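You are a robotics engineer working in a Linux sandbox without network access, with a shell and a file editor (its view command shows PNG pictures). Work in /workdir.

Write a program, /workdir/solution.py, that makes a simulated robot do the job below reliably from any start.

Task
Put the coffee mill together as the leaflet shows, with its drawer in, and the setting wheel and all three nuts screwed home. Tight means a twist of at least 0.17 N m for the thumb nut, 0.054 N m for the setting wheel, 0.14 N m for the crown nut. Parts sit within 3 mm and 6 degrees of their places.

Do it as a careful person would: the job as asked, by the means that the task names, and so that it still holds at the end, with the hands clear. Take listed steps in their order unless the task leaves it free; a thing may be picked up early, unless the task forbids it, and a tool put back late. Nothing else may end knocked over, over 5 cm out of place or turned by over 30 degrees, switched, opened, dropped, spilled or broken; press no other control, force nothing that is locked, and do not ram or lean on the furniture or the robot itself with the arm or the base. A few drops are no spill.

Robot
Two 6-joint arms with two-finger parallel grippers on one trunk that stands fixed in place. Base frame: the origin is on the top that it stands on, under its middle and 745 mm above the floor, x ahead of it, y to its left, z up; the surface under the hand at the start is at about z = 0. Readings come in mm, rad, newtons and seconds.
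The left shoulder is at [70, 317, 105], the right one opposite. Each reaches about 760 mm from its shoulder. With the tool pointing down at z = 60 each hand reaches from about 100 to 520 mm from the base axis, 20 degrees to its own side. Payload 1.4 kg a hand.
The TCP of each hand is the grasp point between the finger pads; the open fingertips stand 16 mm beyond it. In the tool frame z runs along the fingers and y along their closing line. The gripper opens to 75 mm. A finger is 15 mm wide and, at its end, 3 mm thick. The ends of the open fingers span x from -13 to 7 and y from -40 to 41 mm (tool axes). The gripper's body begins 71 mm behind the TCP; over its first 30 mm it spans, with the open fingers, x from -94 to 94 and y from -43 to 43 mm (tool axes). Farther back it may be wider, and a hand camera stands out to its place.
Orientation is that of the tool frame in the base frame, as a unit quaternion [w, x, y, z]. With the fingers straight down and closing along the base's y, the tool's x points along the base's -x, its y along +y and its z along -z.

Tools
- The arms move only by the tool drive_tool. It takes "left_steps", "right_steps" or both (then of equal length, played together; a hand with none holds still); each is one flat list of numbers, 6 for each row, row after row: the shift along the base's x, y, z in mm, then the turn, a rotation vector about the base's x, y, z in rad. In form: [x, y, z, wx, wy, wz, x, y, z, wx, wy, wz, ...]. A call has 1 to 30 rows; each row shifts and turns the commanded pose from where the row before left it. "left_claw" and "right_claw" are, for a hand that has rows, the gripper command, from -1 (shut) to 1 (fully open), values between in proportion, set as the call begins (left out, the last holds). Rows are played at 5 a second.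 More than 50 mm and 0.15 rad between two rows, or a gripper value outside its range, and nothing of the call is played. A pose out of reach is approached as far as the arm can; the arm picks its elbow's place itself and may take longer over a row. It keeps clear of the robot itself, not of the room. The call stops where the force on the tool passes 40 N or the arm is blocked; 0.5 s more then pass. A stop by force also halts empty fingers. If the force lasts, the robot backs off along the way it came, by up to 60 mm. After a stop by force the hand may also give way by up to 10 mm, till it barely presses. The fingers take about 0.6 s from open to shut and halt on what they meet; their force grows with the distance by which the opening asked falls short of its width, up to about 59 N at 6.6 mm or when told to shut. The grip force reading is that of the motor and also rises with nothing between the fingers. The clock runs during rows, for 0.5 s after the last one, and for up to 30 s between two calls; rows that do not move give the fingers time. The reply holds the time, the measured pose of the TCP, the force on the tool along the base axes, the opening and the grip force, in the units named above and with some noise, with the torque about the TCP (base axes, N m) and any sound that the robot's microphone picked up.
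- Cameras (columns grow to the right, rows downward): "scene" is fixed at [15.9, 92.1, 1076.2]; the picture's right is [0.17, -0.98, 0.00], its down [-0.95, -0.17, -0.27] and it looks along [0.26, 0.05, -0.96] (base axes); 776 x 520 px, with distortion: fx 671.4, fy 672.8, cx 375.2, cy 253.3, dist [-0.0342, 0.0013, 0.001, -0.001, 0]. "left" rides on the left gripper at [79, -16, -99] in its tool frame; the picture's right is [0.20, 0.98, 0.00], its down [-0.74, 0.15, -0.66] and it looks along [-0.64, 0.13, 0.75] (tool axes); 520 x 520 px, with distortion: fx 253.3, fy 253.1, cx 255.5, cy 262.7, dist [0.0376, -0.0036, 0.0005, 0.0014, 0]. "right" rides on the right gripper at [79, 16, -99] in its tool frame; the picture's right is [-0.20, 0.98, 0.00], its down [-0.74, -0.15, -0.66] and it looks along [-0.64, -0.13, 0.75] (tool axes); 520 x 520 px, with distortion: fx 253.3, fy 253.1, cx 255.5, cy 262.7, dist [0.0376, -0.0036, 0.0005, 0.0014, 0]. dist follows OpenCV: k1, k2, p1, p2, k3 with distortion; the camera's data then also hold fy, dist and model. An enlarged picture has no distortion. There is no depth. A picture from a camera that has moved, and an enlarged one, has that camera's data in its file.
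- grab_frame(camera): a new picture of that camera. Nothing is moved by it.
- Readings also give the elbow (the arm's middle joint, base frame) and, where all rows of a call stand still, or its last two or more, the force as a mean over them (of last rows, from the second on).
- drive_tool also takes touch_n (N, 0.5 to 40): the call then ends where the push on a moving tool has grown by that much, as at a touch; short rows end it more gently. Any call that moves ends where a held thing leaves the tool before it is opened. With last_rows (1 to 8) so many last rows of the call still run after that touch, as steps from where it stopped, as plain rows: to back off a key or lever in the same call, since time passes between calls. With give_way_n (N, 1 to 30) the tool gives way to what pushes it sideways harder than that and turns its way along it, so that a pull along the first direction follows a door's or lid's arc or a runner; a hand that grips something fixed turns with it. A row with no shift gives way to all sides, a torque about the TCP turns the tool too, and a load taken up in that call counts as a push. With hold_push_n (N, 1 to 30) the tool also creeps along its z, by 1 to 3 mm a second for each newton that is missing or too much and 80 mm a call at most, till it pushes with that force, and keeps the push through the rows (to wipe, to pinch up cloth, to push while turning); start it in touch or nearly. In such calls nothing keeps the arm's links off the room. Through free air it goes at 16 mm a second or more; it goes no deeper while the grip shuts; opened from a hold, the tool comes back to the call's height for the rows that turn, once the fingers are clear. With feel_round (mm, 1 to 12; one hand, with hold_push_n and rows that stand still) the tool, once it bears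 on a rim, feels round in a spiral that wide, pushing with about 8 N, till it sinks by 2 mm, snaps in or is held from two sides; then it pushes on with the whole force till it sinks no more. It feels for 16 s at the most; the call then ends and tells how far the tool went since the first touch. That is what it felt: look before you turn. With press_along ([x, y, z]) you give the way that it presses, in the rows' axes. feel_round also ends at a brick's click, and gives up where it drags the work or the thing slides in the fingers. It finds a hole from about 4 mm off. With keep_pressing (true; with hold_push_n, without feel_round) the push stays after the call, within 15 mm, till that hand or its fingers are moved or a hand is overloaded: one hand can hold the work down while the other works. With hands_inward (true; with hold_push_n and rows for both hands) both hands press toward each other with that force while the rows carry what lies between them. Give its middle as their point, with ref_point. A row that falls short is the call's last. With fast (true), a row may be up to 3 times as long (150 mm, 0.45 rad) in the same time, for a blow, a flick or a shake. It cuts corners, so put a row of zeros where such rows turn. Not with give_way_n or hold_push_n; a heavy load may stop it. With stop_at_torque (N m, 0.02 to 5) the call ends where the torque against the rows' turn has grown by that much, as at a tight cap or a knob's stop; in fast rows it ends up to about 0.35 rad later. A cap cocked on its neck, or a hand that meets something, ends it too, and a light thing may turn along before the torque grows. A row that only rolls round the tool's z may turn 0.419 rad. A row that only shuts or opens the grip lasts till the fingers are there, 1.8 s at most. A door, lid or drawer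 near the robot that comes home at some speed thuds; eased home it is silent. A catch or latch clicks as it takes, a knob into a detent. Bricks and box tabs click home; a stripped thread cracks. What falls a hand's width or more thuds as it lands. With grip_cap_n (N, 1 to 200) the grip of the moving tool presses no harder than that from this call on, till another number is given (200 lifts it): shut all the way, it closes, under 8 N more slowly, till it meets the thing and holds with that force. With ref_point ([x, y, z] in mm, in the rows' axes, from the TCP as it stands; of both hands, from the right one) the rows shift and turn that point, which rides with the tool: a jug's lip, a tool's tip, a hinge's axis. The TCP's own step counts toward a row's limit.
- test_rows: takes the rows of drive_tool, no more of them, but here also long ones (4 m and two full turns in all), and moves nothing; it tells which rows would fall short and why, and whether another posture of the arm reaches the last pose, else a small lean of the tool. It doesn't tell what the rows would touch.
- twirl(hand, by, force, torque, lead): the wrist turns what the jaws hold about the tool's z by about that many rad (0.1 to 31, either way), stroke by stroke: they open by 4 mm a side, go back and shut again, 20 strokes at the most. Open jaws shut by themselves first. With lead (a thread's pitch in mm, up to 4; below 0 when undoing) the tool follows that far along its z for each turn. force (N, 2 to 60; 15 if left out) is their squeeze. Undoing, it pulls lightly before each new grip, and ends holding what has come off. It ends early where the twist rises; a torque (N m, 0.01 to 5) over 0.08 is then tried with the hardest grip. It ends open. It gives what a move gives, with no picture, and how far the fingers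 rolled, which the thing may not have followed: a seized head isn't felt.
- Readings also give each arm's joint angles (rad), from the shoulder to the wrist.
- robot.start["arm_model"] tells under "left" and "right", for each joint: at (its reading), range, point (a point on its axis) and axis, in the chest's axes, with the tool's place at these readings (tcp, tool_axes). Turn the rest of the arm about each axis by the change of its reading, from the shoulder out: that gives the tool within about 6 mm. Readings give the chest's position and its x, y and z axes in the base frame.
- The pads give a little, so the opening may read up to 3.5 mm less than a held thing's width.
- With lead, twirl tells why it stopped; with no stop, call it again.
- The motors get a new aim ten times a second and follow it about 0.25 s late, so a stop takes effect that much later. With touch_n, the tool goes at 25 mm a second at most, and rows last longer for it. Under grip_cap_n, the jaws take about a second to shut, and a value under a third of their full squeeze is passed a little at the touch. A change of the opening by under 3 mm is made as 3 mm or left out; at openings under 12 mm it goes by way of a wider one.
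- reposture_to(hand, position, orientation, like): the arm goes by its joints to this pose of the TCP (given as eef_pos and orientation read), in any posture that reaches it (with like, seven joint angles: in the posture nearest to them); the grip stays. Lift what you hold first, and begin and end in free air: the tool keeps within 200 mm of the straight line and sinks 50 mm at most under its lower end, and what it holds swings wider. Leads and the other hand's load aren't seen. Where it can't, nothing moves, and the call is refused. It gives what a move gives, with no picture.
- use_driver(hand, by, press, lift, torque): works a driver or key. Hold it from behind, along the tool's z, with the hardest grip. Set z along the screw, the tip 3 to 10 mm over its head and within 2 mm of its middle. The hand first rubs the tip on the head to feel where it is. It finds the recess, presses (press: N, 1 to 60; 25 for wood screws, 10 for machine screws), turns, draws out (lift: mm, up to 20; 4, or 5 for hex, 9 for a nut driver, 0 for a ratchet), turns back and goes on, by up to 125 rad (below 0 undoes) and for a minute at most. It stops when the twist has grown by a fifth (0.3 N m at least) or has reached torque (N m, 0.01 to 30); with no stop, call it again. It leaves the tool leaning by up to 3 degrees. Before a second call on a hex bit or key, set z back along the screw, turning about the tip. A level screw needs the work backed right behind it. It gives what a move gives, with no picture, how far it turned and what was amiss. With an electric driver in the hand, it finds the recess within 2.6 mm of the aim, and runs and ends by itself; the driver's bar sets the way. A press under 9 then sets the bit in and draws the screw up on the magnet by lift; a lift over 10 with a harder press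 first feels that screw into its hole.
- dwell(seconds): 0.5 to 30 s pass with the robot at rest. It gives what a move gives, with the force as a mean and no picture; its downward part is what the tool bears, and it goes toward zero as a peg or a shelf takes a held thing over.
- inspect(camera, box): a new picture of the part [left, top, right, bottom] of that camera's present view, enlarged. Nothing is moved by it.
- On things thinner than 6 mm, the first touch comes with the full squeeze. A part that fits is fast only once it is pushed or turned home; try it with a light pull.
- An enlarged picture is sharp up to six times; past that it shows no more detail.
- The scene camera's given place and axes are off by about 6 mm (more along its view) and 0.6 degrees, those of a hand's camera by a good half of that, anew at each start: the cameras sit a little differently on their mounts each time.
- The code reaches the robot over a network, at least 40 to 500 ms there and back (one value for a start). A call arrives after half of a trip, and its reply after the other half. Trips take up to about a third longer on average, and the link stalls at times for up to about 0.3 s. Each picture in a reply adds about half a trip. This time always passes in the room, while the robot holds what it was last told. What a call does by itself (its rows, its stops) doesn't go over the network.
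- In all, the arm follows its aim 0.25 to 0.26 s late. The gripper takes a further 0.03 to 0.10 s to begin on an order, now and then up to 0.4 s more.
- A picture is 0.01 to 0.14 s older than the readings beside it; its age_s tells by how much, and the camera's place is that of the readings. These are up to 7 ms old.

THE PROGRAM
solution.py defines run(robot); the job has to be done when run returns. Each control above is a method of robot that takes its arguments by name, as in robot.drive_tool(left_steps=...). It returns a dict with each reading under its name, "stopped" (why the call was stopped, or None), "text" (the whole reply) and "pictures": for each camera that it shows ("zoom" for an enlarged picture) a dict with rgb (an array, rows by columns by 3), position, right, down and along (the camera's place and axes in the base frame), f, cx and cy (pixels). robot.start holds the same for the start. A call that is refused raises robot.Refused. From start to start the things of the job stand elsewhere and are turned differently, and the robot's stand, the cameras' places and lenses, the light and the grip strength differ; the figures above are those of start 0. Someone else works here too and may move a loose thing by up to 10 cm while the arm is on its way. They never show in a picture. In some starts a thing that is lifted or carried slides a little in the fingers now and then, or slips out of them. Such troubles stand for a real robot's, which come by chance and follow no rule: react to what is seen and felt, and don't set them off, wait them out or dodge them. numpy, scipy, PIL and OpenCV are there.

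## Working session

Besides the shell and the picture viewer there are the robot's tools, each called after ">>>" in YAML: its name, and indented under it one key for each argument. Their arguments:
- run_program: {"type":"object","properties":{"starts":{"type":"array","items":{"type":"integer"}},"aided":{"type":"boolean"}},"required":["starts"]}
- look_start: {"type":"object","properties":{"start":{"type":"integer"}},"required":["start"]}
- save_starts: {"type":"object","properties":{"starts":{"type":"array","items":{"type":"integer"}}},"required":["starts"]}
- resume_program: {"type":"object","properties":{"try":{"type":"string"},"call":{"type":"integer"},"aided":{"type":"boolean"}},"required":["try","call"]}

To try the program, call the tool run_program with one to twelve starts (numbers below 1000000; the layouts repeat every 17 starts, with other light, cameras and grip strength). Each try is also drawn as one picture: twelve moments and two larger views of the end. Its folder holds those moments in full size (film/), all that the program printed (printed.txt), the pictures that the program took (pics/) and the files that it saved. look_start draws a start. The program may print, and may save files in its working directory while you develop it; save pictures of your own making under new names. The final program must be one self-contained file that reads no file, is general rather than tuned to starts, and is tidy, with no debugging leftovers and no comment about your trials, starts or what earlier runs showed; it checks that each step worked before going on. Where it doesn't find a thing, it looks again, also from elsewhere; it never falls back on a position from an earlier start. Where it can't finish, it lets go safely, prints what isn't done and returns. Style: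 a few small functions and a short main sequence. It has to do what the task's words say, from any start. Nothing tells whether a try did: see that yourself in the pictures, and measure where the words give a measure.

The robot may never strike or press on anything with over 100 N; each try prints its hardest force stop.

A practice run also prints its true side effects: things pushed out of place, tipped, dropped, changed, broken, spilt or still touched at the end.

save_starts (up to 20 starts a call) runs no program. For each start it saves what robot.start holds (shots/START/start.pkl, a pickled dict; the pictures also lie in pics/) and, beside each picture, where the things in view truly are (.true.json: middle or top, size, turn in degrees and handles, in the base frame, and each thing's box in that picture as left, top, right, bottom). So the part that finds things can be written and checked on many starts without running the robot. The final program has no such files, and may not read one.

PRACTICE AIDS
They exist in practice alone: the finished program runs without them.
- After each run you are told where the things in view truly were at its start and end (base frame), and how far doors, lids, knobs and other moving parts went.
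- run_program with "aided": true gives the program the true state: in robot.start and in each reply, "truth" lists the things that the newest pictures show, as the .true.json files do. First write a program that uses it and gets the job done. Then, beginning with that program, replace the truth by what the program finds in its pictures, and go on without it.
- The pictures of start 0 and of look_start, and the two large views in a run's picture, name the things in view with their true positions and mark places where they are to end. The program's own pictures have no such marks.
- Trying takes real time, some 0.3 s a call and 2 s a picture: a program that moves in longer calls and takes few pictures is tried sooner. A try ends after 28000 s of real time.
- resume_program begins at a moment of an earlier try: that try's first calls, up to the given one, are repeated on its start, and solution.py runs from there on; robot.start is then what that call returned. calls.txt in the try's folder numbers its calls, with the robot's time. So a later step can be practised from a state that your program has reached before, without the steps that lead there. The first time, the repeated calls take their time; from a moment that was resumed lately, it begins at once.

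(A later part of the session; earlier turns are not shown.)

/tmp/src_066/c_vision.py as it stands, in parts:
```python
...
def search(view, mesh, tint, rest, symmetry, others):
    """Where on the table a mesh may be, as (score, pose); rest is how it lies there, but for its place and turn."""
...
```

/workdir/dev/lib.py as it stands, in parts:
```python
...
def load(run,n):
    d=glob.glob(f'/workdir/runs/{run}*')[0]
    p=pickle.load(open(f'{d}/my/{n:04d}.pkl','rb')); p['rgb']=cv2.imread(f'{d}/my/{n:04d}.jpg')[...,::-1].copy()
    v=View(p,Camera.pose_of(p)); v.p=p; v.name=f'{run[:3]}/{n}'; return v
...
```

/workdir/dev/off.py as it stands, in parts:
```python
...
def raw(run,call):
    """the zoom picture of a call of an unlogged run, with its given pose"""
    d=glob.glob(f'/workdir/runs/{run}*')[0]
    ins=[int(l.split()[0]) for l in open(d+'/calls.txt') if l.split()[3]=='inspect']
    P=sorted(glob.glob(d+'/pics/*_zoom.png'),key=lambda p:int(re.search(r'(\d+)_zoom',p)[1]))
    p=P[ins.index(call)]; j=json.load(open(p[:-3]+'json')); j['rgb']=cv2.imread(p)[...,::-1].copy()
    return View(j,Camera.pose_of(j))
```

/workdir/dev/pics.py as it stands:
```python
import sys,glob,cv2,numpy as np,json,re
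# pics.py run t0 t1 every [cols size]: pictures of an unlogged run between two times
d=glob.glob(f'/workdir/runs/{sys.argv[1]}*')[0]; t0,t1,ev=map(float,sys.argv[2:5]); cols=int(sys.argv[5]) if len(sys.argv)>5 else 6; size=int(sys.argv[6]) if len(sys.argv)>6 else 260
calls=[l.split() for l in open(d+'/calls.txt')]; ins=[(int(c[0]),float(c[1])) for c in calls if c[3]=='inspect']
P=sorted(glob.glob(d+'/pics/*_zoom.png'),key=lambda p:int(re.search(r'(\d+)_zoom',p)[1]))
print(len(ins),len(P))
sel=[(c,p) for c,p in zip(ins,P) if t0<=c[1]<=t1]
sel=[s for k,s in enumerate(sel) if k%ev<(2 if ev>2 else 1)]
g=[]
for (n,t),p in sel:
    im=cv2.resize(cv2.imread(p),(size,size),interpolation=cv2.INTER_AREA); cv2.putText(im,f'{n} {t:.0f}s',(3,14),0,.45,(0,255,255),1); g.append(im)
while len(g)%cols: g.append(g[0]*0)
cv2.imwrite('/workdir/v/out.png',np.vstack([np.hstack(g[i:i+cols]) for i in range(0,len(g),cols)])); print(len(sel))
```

View /workdir/v/end232.png

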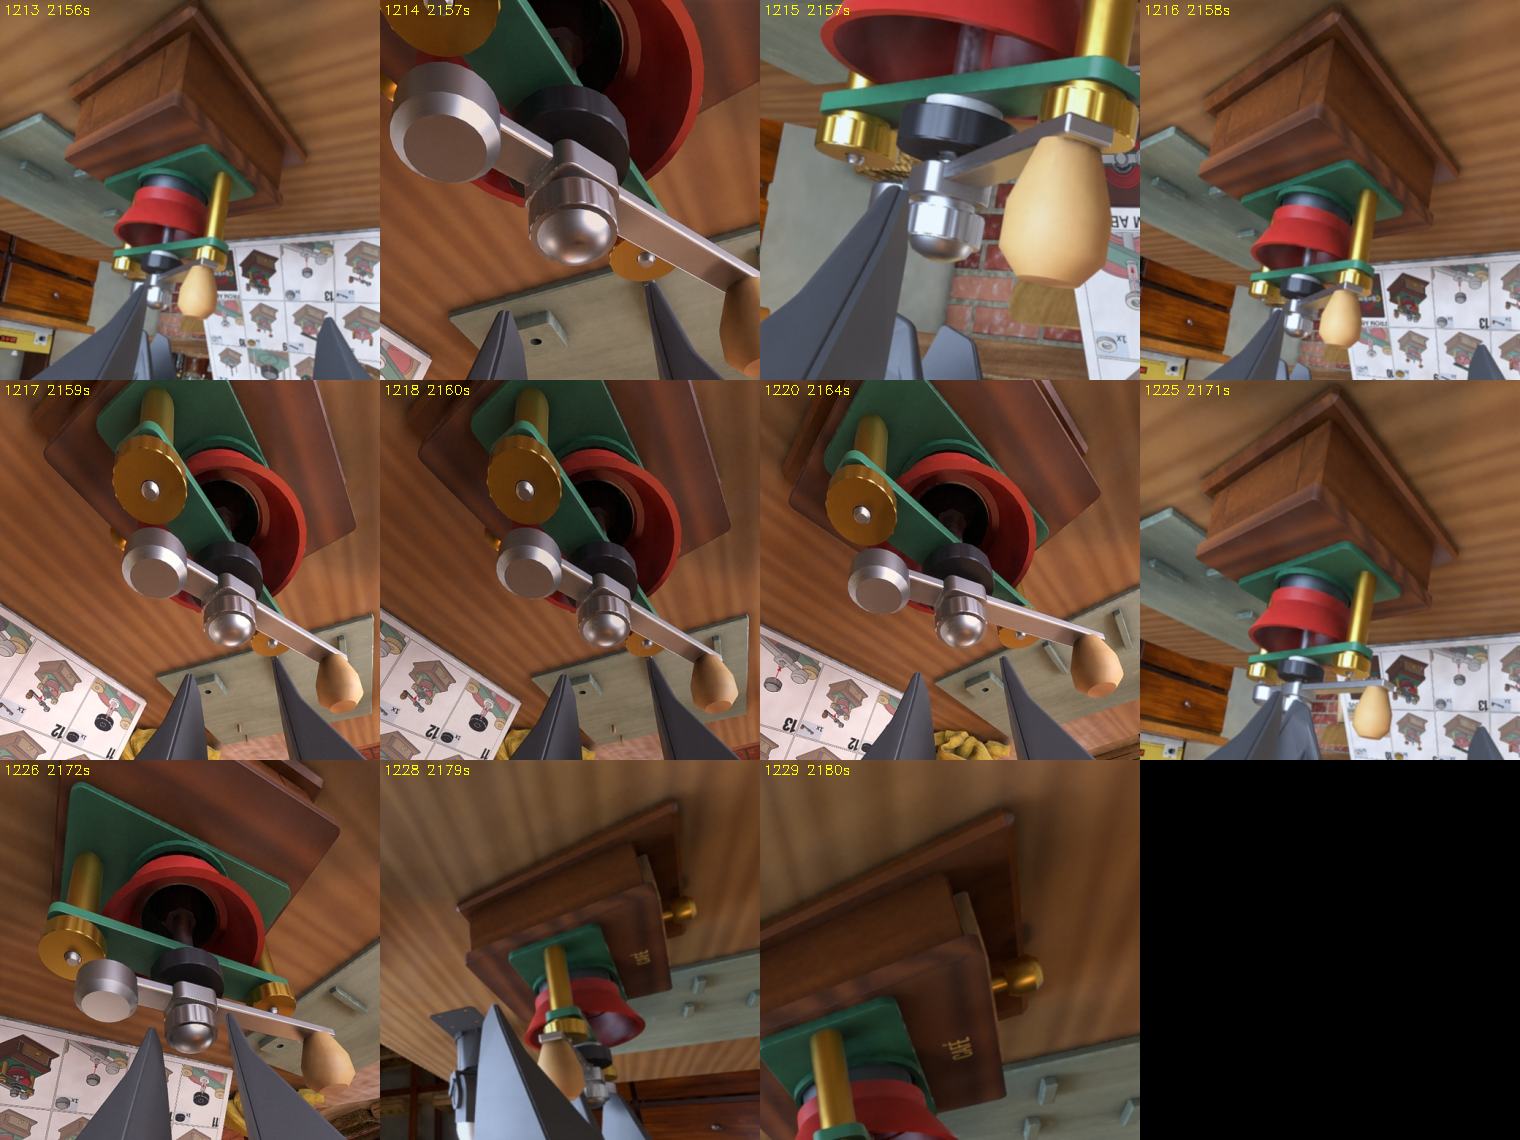

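```bash
cd /workdir && cat src/k_screwing.py && cat > /tmp/ends.py <<'E'
import glob,re,cv2,numpy as np
g=[]
for d in sorted(glob.glob('/workdir/runs/066_*')):
    P=sorted(glob.glob(d+'/pics/*_zoom.png'),key=lambda p:int(re.search(r'(\d+)_zoom',p)[1]))[-22:]
    import json
    def score(p):
        j=json.load(open(p[:-4]+'.json'))
        im=cv2.imread(p)
        along=np.array(j.get('along',j.get('camera',{}).get('along',[0,0,-1])))
        return j.get('f',j.get('fx',0))/im.shape[1]*(abs(along[2])<.6)
    p=max(P,key=score)
    im=cv2.resize(cv2.imread(p),(390,390),interpolation=cv2.INTER_AREA); cv2.putText(im,d[-3:]+' '+p.split('/')[-1],(3,14),0,.5,(0,255,255),1); g.append(im)
cv2.imwrite('/workdir/v/ends.png',np.vstack([np.hstack(g[i:i+4]) for i in range(0,12,4)]))
E
ls runs/066_start222/pics | tail -3; python /tmp/ends.py
```

```text
# ---------------------------------------------------------------- screwing

class Screwing(Fitting):
    def grip_at(self, arm, part, spin):
        """The tool's pose on a threaded part on the mill, turned by so much from the way that the arm points."""
        axis = self.box.pose @ part.place
        return at(*axis[:3, 3], arm.bearing(axis)) @ part.grip.hold(spin, 20)

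    def sweep(self, arm, part):
        """The least and the most spin with which an arm can grip a threaded part."""
        most = 45 if self.holds_crank(self.other(arm)) else 75
        spins = [spin for spin in np.arange(-most, most + 1, 7.5) if arm.reaches(self.grip_at(arm, part, spin))]
        if len(spins) < 6:
            raise Trouble(f"the {arm.side} hand can't turn the {part.name}")
        return spins[0], spins[-1]

    def room(self, arm, part):
        """How far the hand can still turn a part clockwise."""
        return wrap(heading_of(arm.pose()) - arm.bearing(self.box.pose @ part.place)) - self.sweep(arm, part)[0]

    def arc(self, arm, part, start, angles, push=0):
        """The waypoints that turn a gripped part clockwise by the angles, from a pose of the tool."""
        centre = (self.box.pose @ part.place)[:3, 3]
        centre += start[:3, 1] * ((start[:3, 3] - centre) @ start[:3, 1])
        return arm.path(*[at(*centre, -angle) @ at(*-centre) @ at(z=-push) @ start for angle in angles])

    def regrip(self, arm, part, spin=90):
        """Takes a new grip on a threaded part, at the start of a stroke if no spin is given."""
        if arm.opening() < part.grip.width + 5:
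            arm.grip(part.grip.open)
        self.sight(arm, self.box, 6)
        spin = np.clip(spin, *self.sweep(arm, part))
        swing = wrap(heading_of(arm.pose()) - heading_of(self.grip_at(arm, part, spin)))
        if abs(swing) > 10:
            arm.follow(self.arc(arm, part, arm.pose(), np.linspace(0, swing, 12)[1:]))
            self.sight(arm, self.box, 6)
        hold = self.grip_at(arm, part, spin)
        for _ in range(3):
            if norm(gap(arm.pose(), hold)[:3]) > 2:
                arm.glide(hold)
        if not part.grip.fits(arm.grip(0)):
            part.pose, part.place = self.box.pose @ part.place, None
            raise Trouble(f"the fingers missed the {part.name}")

    def wind(self, arm, part):
        """Turns the gripped part by a stroke. Returns if it resisted; if not, the hand has gone back open."""
        start, angles = arm.pose(), np.arange(0, max(self.room(arm, part), 0) + 4, 7.5)
        stopped = arm.follow(self.arc(arm, part, start, angles, part.thread.push), stop_at_torque=0.25)
        part.place = at(z=part.thread.lead * wrap(heading_of(arm.pose()) - heading_of(start)) / 360) @ part.place
        if not stopped:
            back = self.arc(arm, part, start, [*angles[::-3], 0])
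            if part.thread.push:
                arm.follow(back[:1], onward=True)
            arm.follow(back, onward=True, fast=True, opening=part.grip.open)
        return bool(stopped)

    def tighten(self, arm, part):
        """Presses on the gripped part and turns it on in small steps. Returns if the twist came up and stayed."""
        thread, start, room = part.thread, arm.pose(), self.room(arm, part)
        arm.aimed, angle, push, twists = arm.joints(), 0, 0, [0] * thread.steps
        while angle < room and np.mean(twists[-thread.steps:]) < thread.twist:
            while thread.press and push < 70 and (lack := thread.press - arm.reading("force")[2]) > 0:
                push += np.clip(lack, 2, 12)
                if arm.follow(self.arc(arm, part, start, [angle], push), stride=5, onward=True):
                    return False
            angle += thread.step
            if arm.follow(self.arc(arm, part, start, angle - np.array([2, 1, 0]) * thread.step / 3, push), onward=True):
                return False
            twists.append(min(arm.reading("wrist_torque")[2], 1.5 * thread.twist))
            if angle > 4 * thread.step and np.mean(twists[-3:]) < thread.twist / 2:
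                break
        arm.follow(self.arc(arm, part, start, [angle - thread.step / 2]), stride=10, onward=True)
        return np.mean(twists[-thread.steps:]) >= thread.twist

    def screw_home(self, arm, part):
        """Screws a gripped part home stroke by stroke, and lets go."""
        home, helper = part.home[2, 3], self.other(arm)
        for stroke in range(45):
            if part.place[2, 3] < home - 0.4 or self.wind(arm, part):
                if part.kind == "crown" and part.place[2, 3] < home + 1 and not self.holds_crank(helper):
                    self.hold_crank(helper, part)
                elif self.tighten(arm, part):
                    break
                part.place[2, 3] = max(part.place[2, 3], home - 0.2)
            elif stroke % 6 == 5 and not self.holds_crank(helper):
                reckoned = part.place[2, 3]
                self.examine(arm, part)
                if part.place[2, 3] < reckoned + 1.5:
                    part.place[2, 3] = reckoned
            self.regrip(arm, part)
        else:
            raise Trouble(f"the {part.name} doesn't get tight")
        self.release(arm, part.grip)
        arm.rise(30)
        if self.holds_crank(helper):
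            helper.grip(50)
            helper.glide(helper.pose() @ at(z=-70))
            self.watch(helper, part.home[:3, 3])

    def turn_crank(self, arm, crown, goal, tolerance, back=180):
        """Turns the crank to a yaw on the mill by the seated crown nut: clockwise, or back by so much at the most."""
        for _ in range(10):
            self.sight(self.other(arm), self.box, 6)
            self.sight(arm, self.box, 6)
            angle = np.clip((yaw_of(self.crank.place) - goal + back) % 360 - back, -110, 110)
            if abs(angle) < tolerance:
                return
            self.regrip(arm, crown, angle / 2)
            arm.follow(self.arc(arm, crown, arm.pose(), np.linspace(0, angle, 8)))
            self.release(arm, crown.grip)
        raise Trouble("the crank doesn't turn with the crown nut")

    def holds_crank(self, arm):
        return KNOB.fits(arm.opening()) and arm.reading("grip_force") > 10

    def hold_crank(self, helper, crown):
        """Turns the crank toward a hand, which takes its knob from the side so that the spindle can't turn."""
        arm, hold = self.other(helper), KNOB.hold(180, 65)
        self.release(arm, crown.grip)
        self.turn_crank(arm, crown, helper.bearing(self.box.pose) + 180 - yaw_of(self.box.pose), 20, 20)
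        self.regrip(arm, crown, 0)
        self.release(arm, crown.grip)
        helper.travel(self.route(helper, self.box.pose @ self.crank.place @ hold @ at(z=-60)), opening=50)
        self.sight(helper, self.box, 6)
        hold = self.box.pose @ self.crank.place @ hold
        helper.aim(hold @ at(z=-40), hold[:3, 2], 2)
        helper.land(hold)
        if not KNOB.fits(helper.grip(0)):
            raise Trouble("the fingers missed the crank's knob")

    def set_square(self, arm):
        """Pinches the spindle's square, which turns its flats in line with the box's sides."""
        hold = min((self.box.pose @ SQUARE.hold(heading, 20) for heading in SQUARE.headings), key=arm.spin)
        self.move(arm, at(z=25) @ hold, opening=25)
        hold = inv(self.box.pose) @ hold
        for yaw in (0, 30, 0, -30):
            self.sight(arm, self.box, 6)
            arm.aim(self.box.pose @ at(yaw=yaw) @ hold, tolerance=2)
            surplus = arm.grip(0) - SQUARE.width + 1
            if abs(surplus) < 0.8 and yaw:
                arm.glide(self.box.pose @ hold)
            arm.grip(25)
            if abs(surplus) < 0.8:
                arm.shift(z=25)
                return
            hold = at(z=2 * np.sign(surplus)) @ hold
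        raise Trouble("the spindle's square can't be turned in line")
993_zoom.png
998_zoom.json
998_zoom.png
```

View /workdir/v/ends.png

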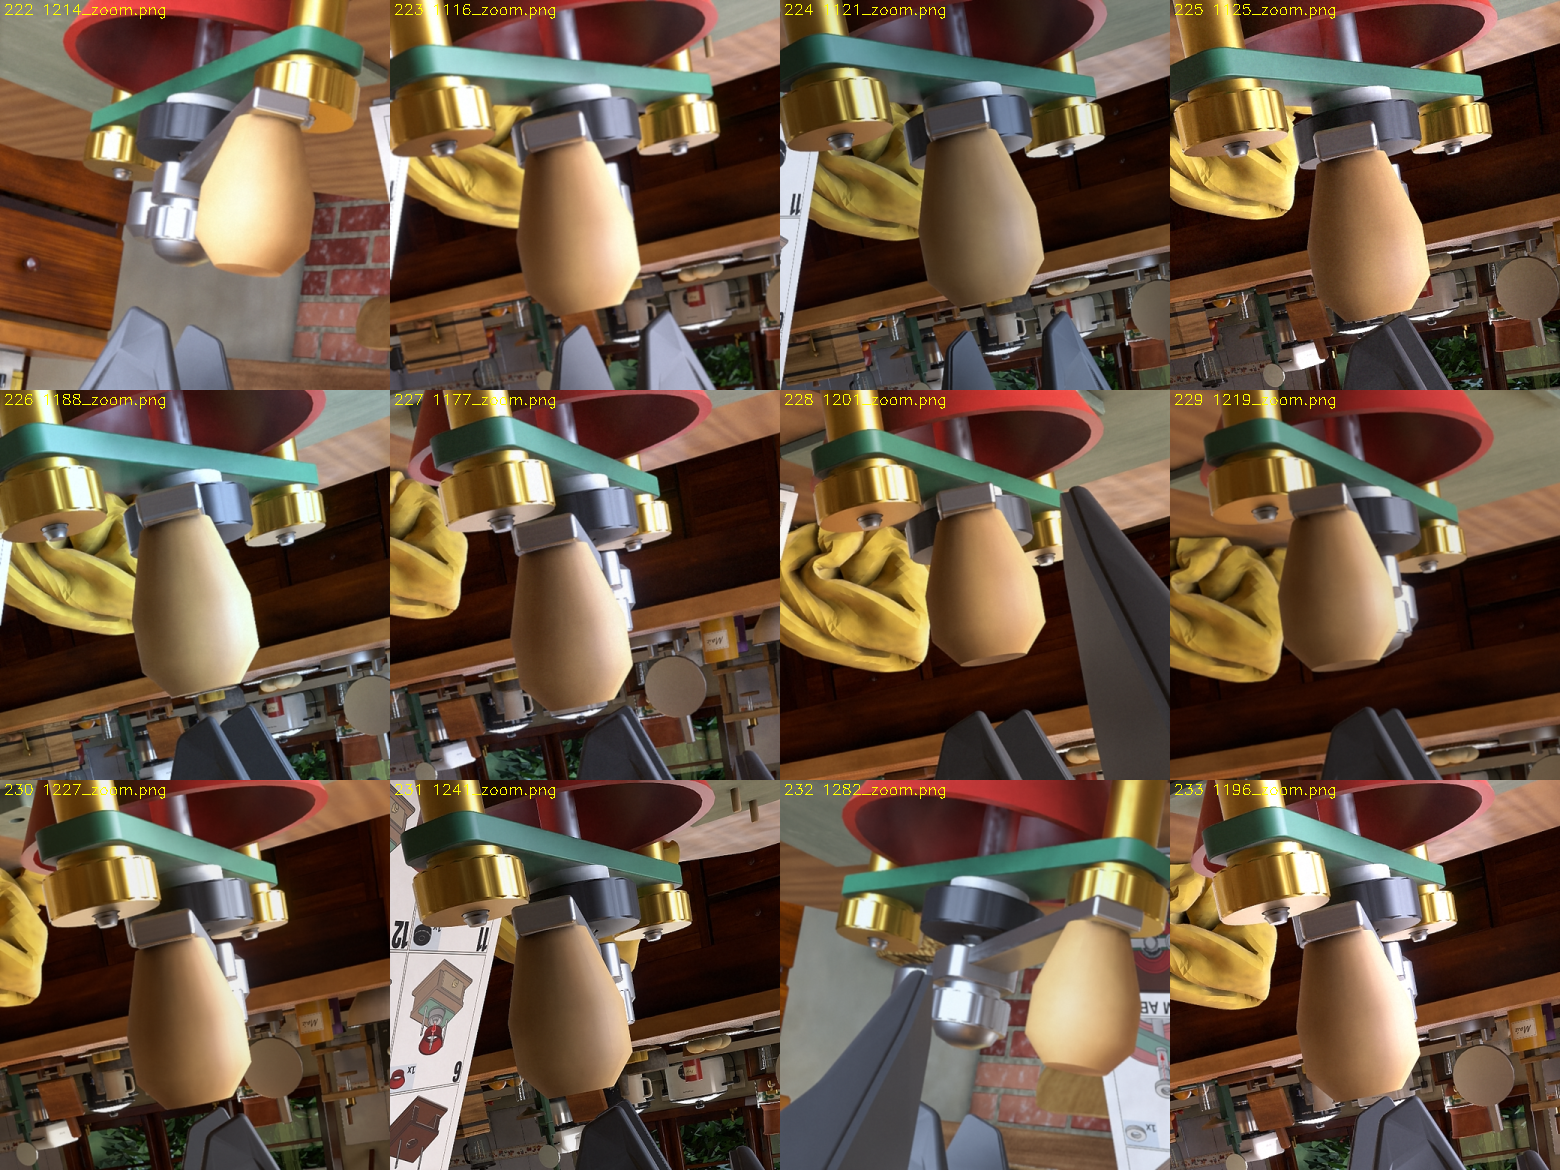

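```bash
cd /workdir && grep -n "Thread(\|class Thread\|Thread =" -A1 src/f_parts.py | cut -c1-170; python dev/pics.py 066_start229 380 560 3 10 156 && cp v/out.png v/t229.png; python dev/pics.py 066_start228 900 1200 4 10 156 && cp v/out.png v/t228.png; python dev/pics.py 066_start232 190 480 2 10 156 && cp v/out.png v/t232.png
```

```text
55:Thread = namedtuple("Thread", "lead push press twist steps step")
56-# The heights at which a part can catch on the studs and on the spindle.
--
134:    wheel = Part("setting wheel", "wheel", at(z=127.7), SPINDLE_LEDGES, spindle, Thread(1.5, 10, 24, 0.11, 3, 12))
135-    crank = Part("crank", "crank", at(z=142.4), SPINDLE_LEDGES[:2], wheel)
--
141:            Part("first thumb nut", "nut", at(-50, 0, 123.7), STUD_LEDGES[:1], thread=Thread(1, 0, 0, 0.3, 2, 3)),
142:            Part("second thumb nut", "nut", at(50, 0, 123.7), STUD_LEDGES[:1], thread=Thread(1, 0, 0, 0.3, 2, 3)),
143-            Part("thrust washer", "washer", at(z=123.7), SPINDLE_LEDGES, spindle),
--
145:            Part("crown nut", "crown", at(z=151.4), SPINDLE_LEDGES[:1], crank, Thread(1, 10, 0, 0.36, 2, 4))]
489 489
52
466 466
36
516 516
34
```

View /workdir/v/t229.png

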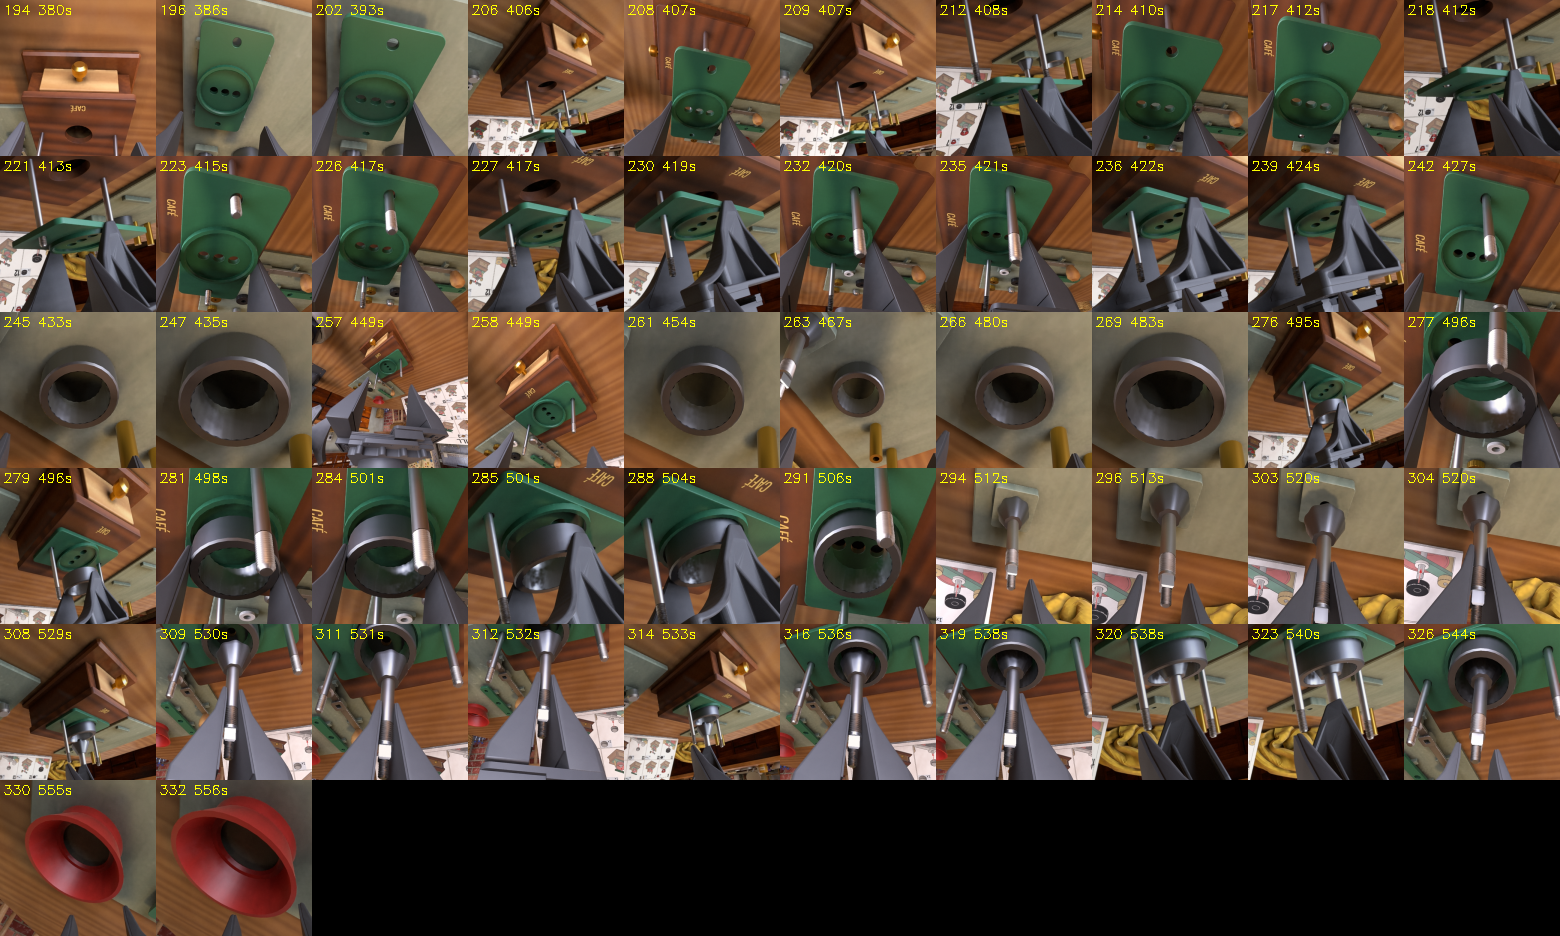

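View /workdir/v/t228.png

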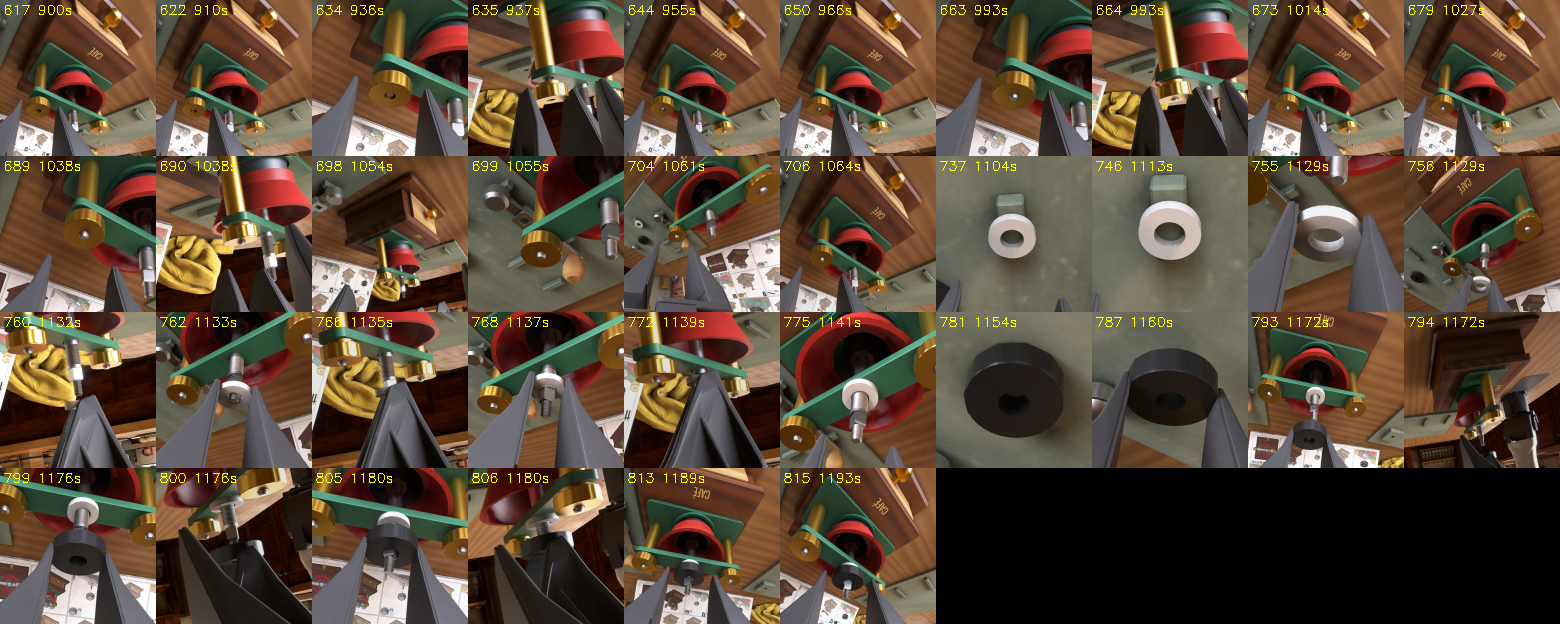

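View /workdir/v/t232.png

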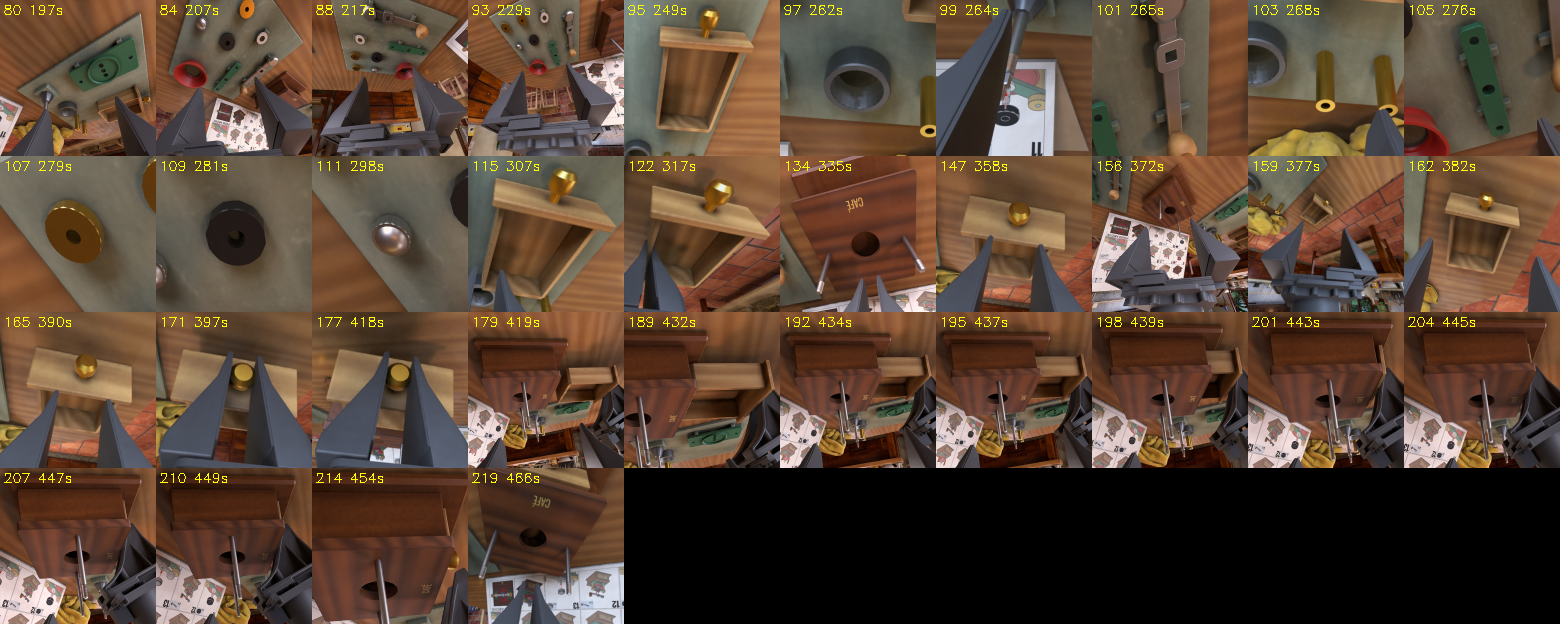

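```bash
cd /workdir && cmp solution.py runs/066_start233/solution.py && echo "identical to the tried program"; grep -n "^import\|^from" solution.py; grep -n "print(" solution.py; grep -n -i -E "truth|pickle|imwrite|[^._a-z]open\(|debug|trial|start [0-9]|earlier run|sleep" solution.py; awk 'length>130' solution.py | wc -l; head -12 solution.py
```

```text
identical to the tried program
6:from collections import namedtuple
7:from contextlib import suppress
8:from copy import copy
9:from itertools import product, starmap
11:import cv2
12:import numpy as np
13:from scipy.linalg import block_diag
14:from scipy.spatial.transform import Rotation
2125:                print(f"Trouble with the {part.name}: {trouble}.")
2151:        print(f"Stopped: {trouble}. Not done: {', '.join(part.name for part in todo)}.")
0
"""Assembles the coffee mill in the order of its leaflet.

The arms' readings are a few degrees off, so everything is placed by sight: models of the parts are fitted to the
edges in the pictures, and the held part is steered until it lies over its place. Lengths are in mm.
"""
from collections import namedtuple
from contextlib import suppress
from copy import copy
from itertools import product, starmap

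import cv2
import numpy as np
```

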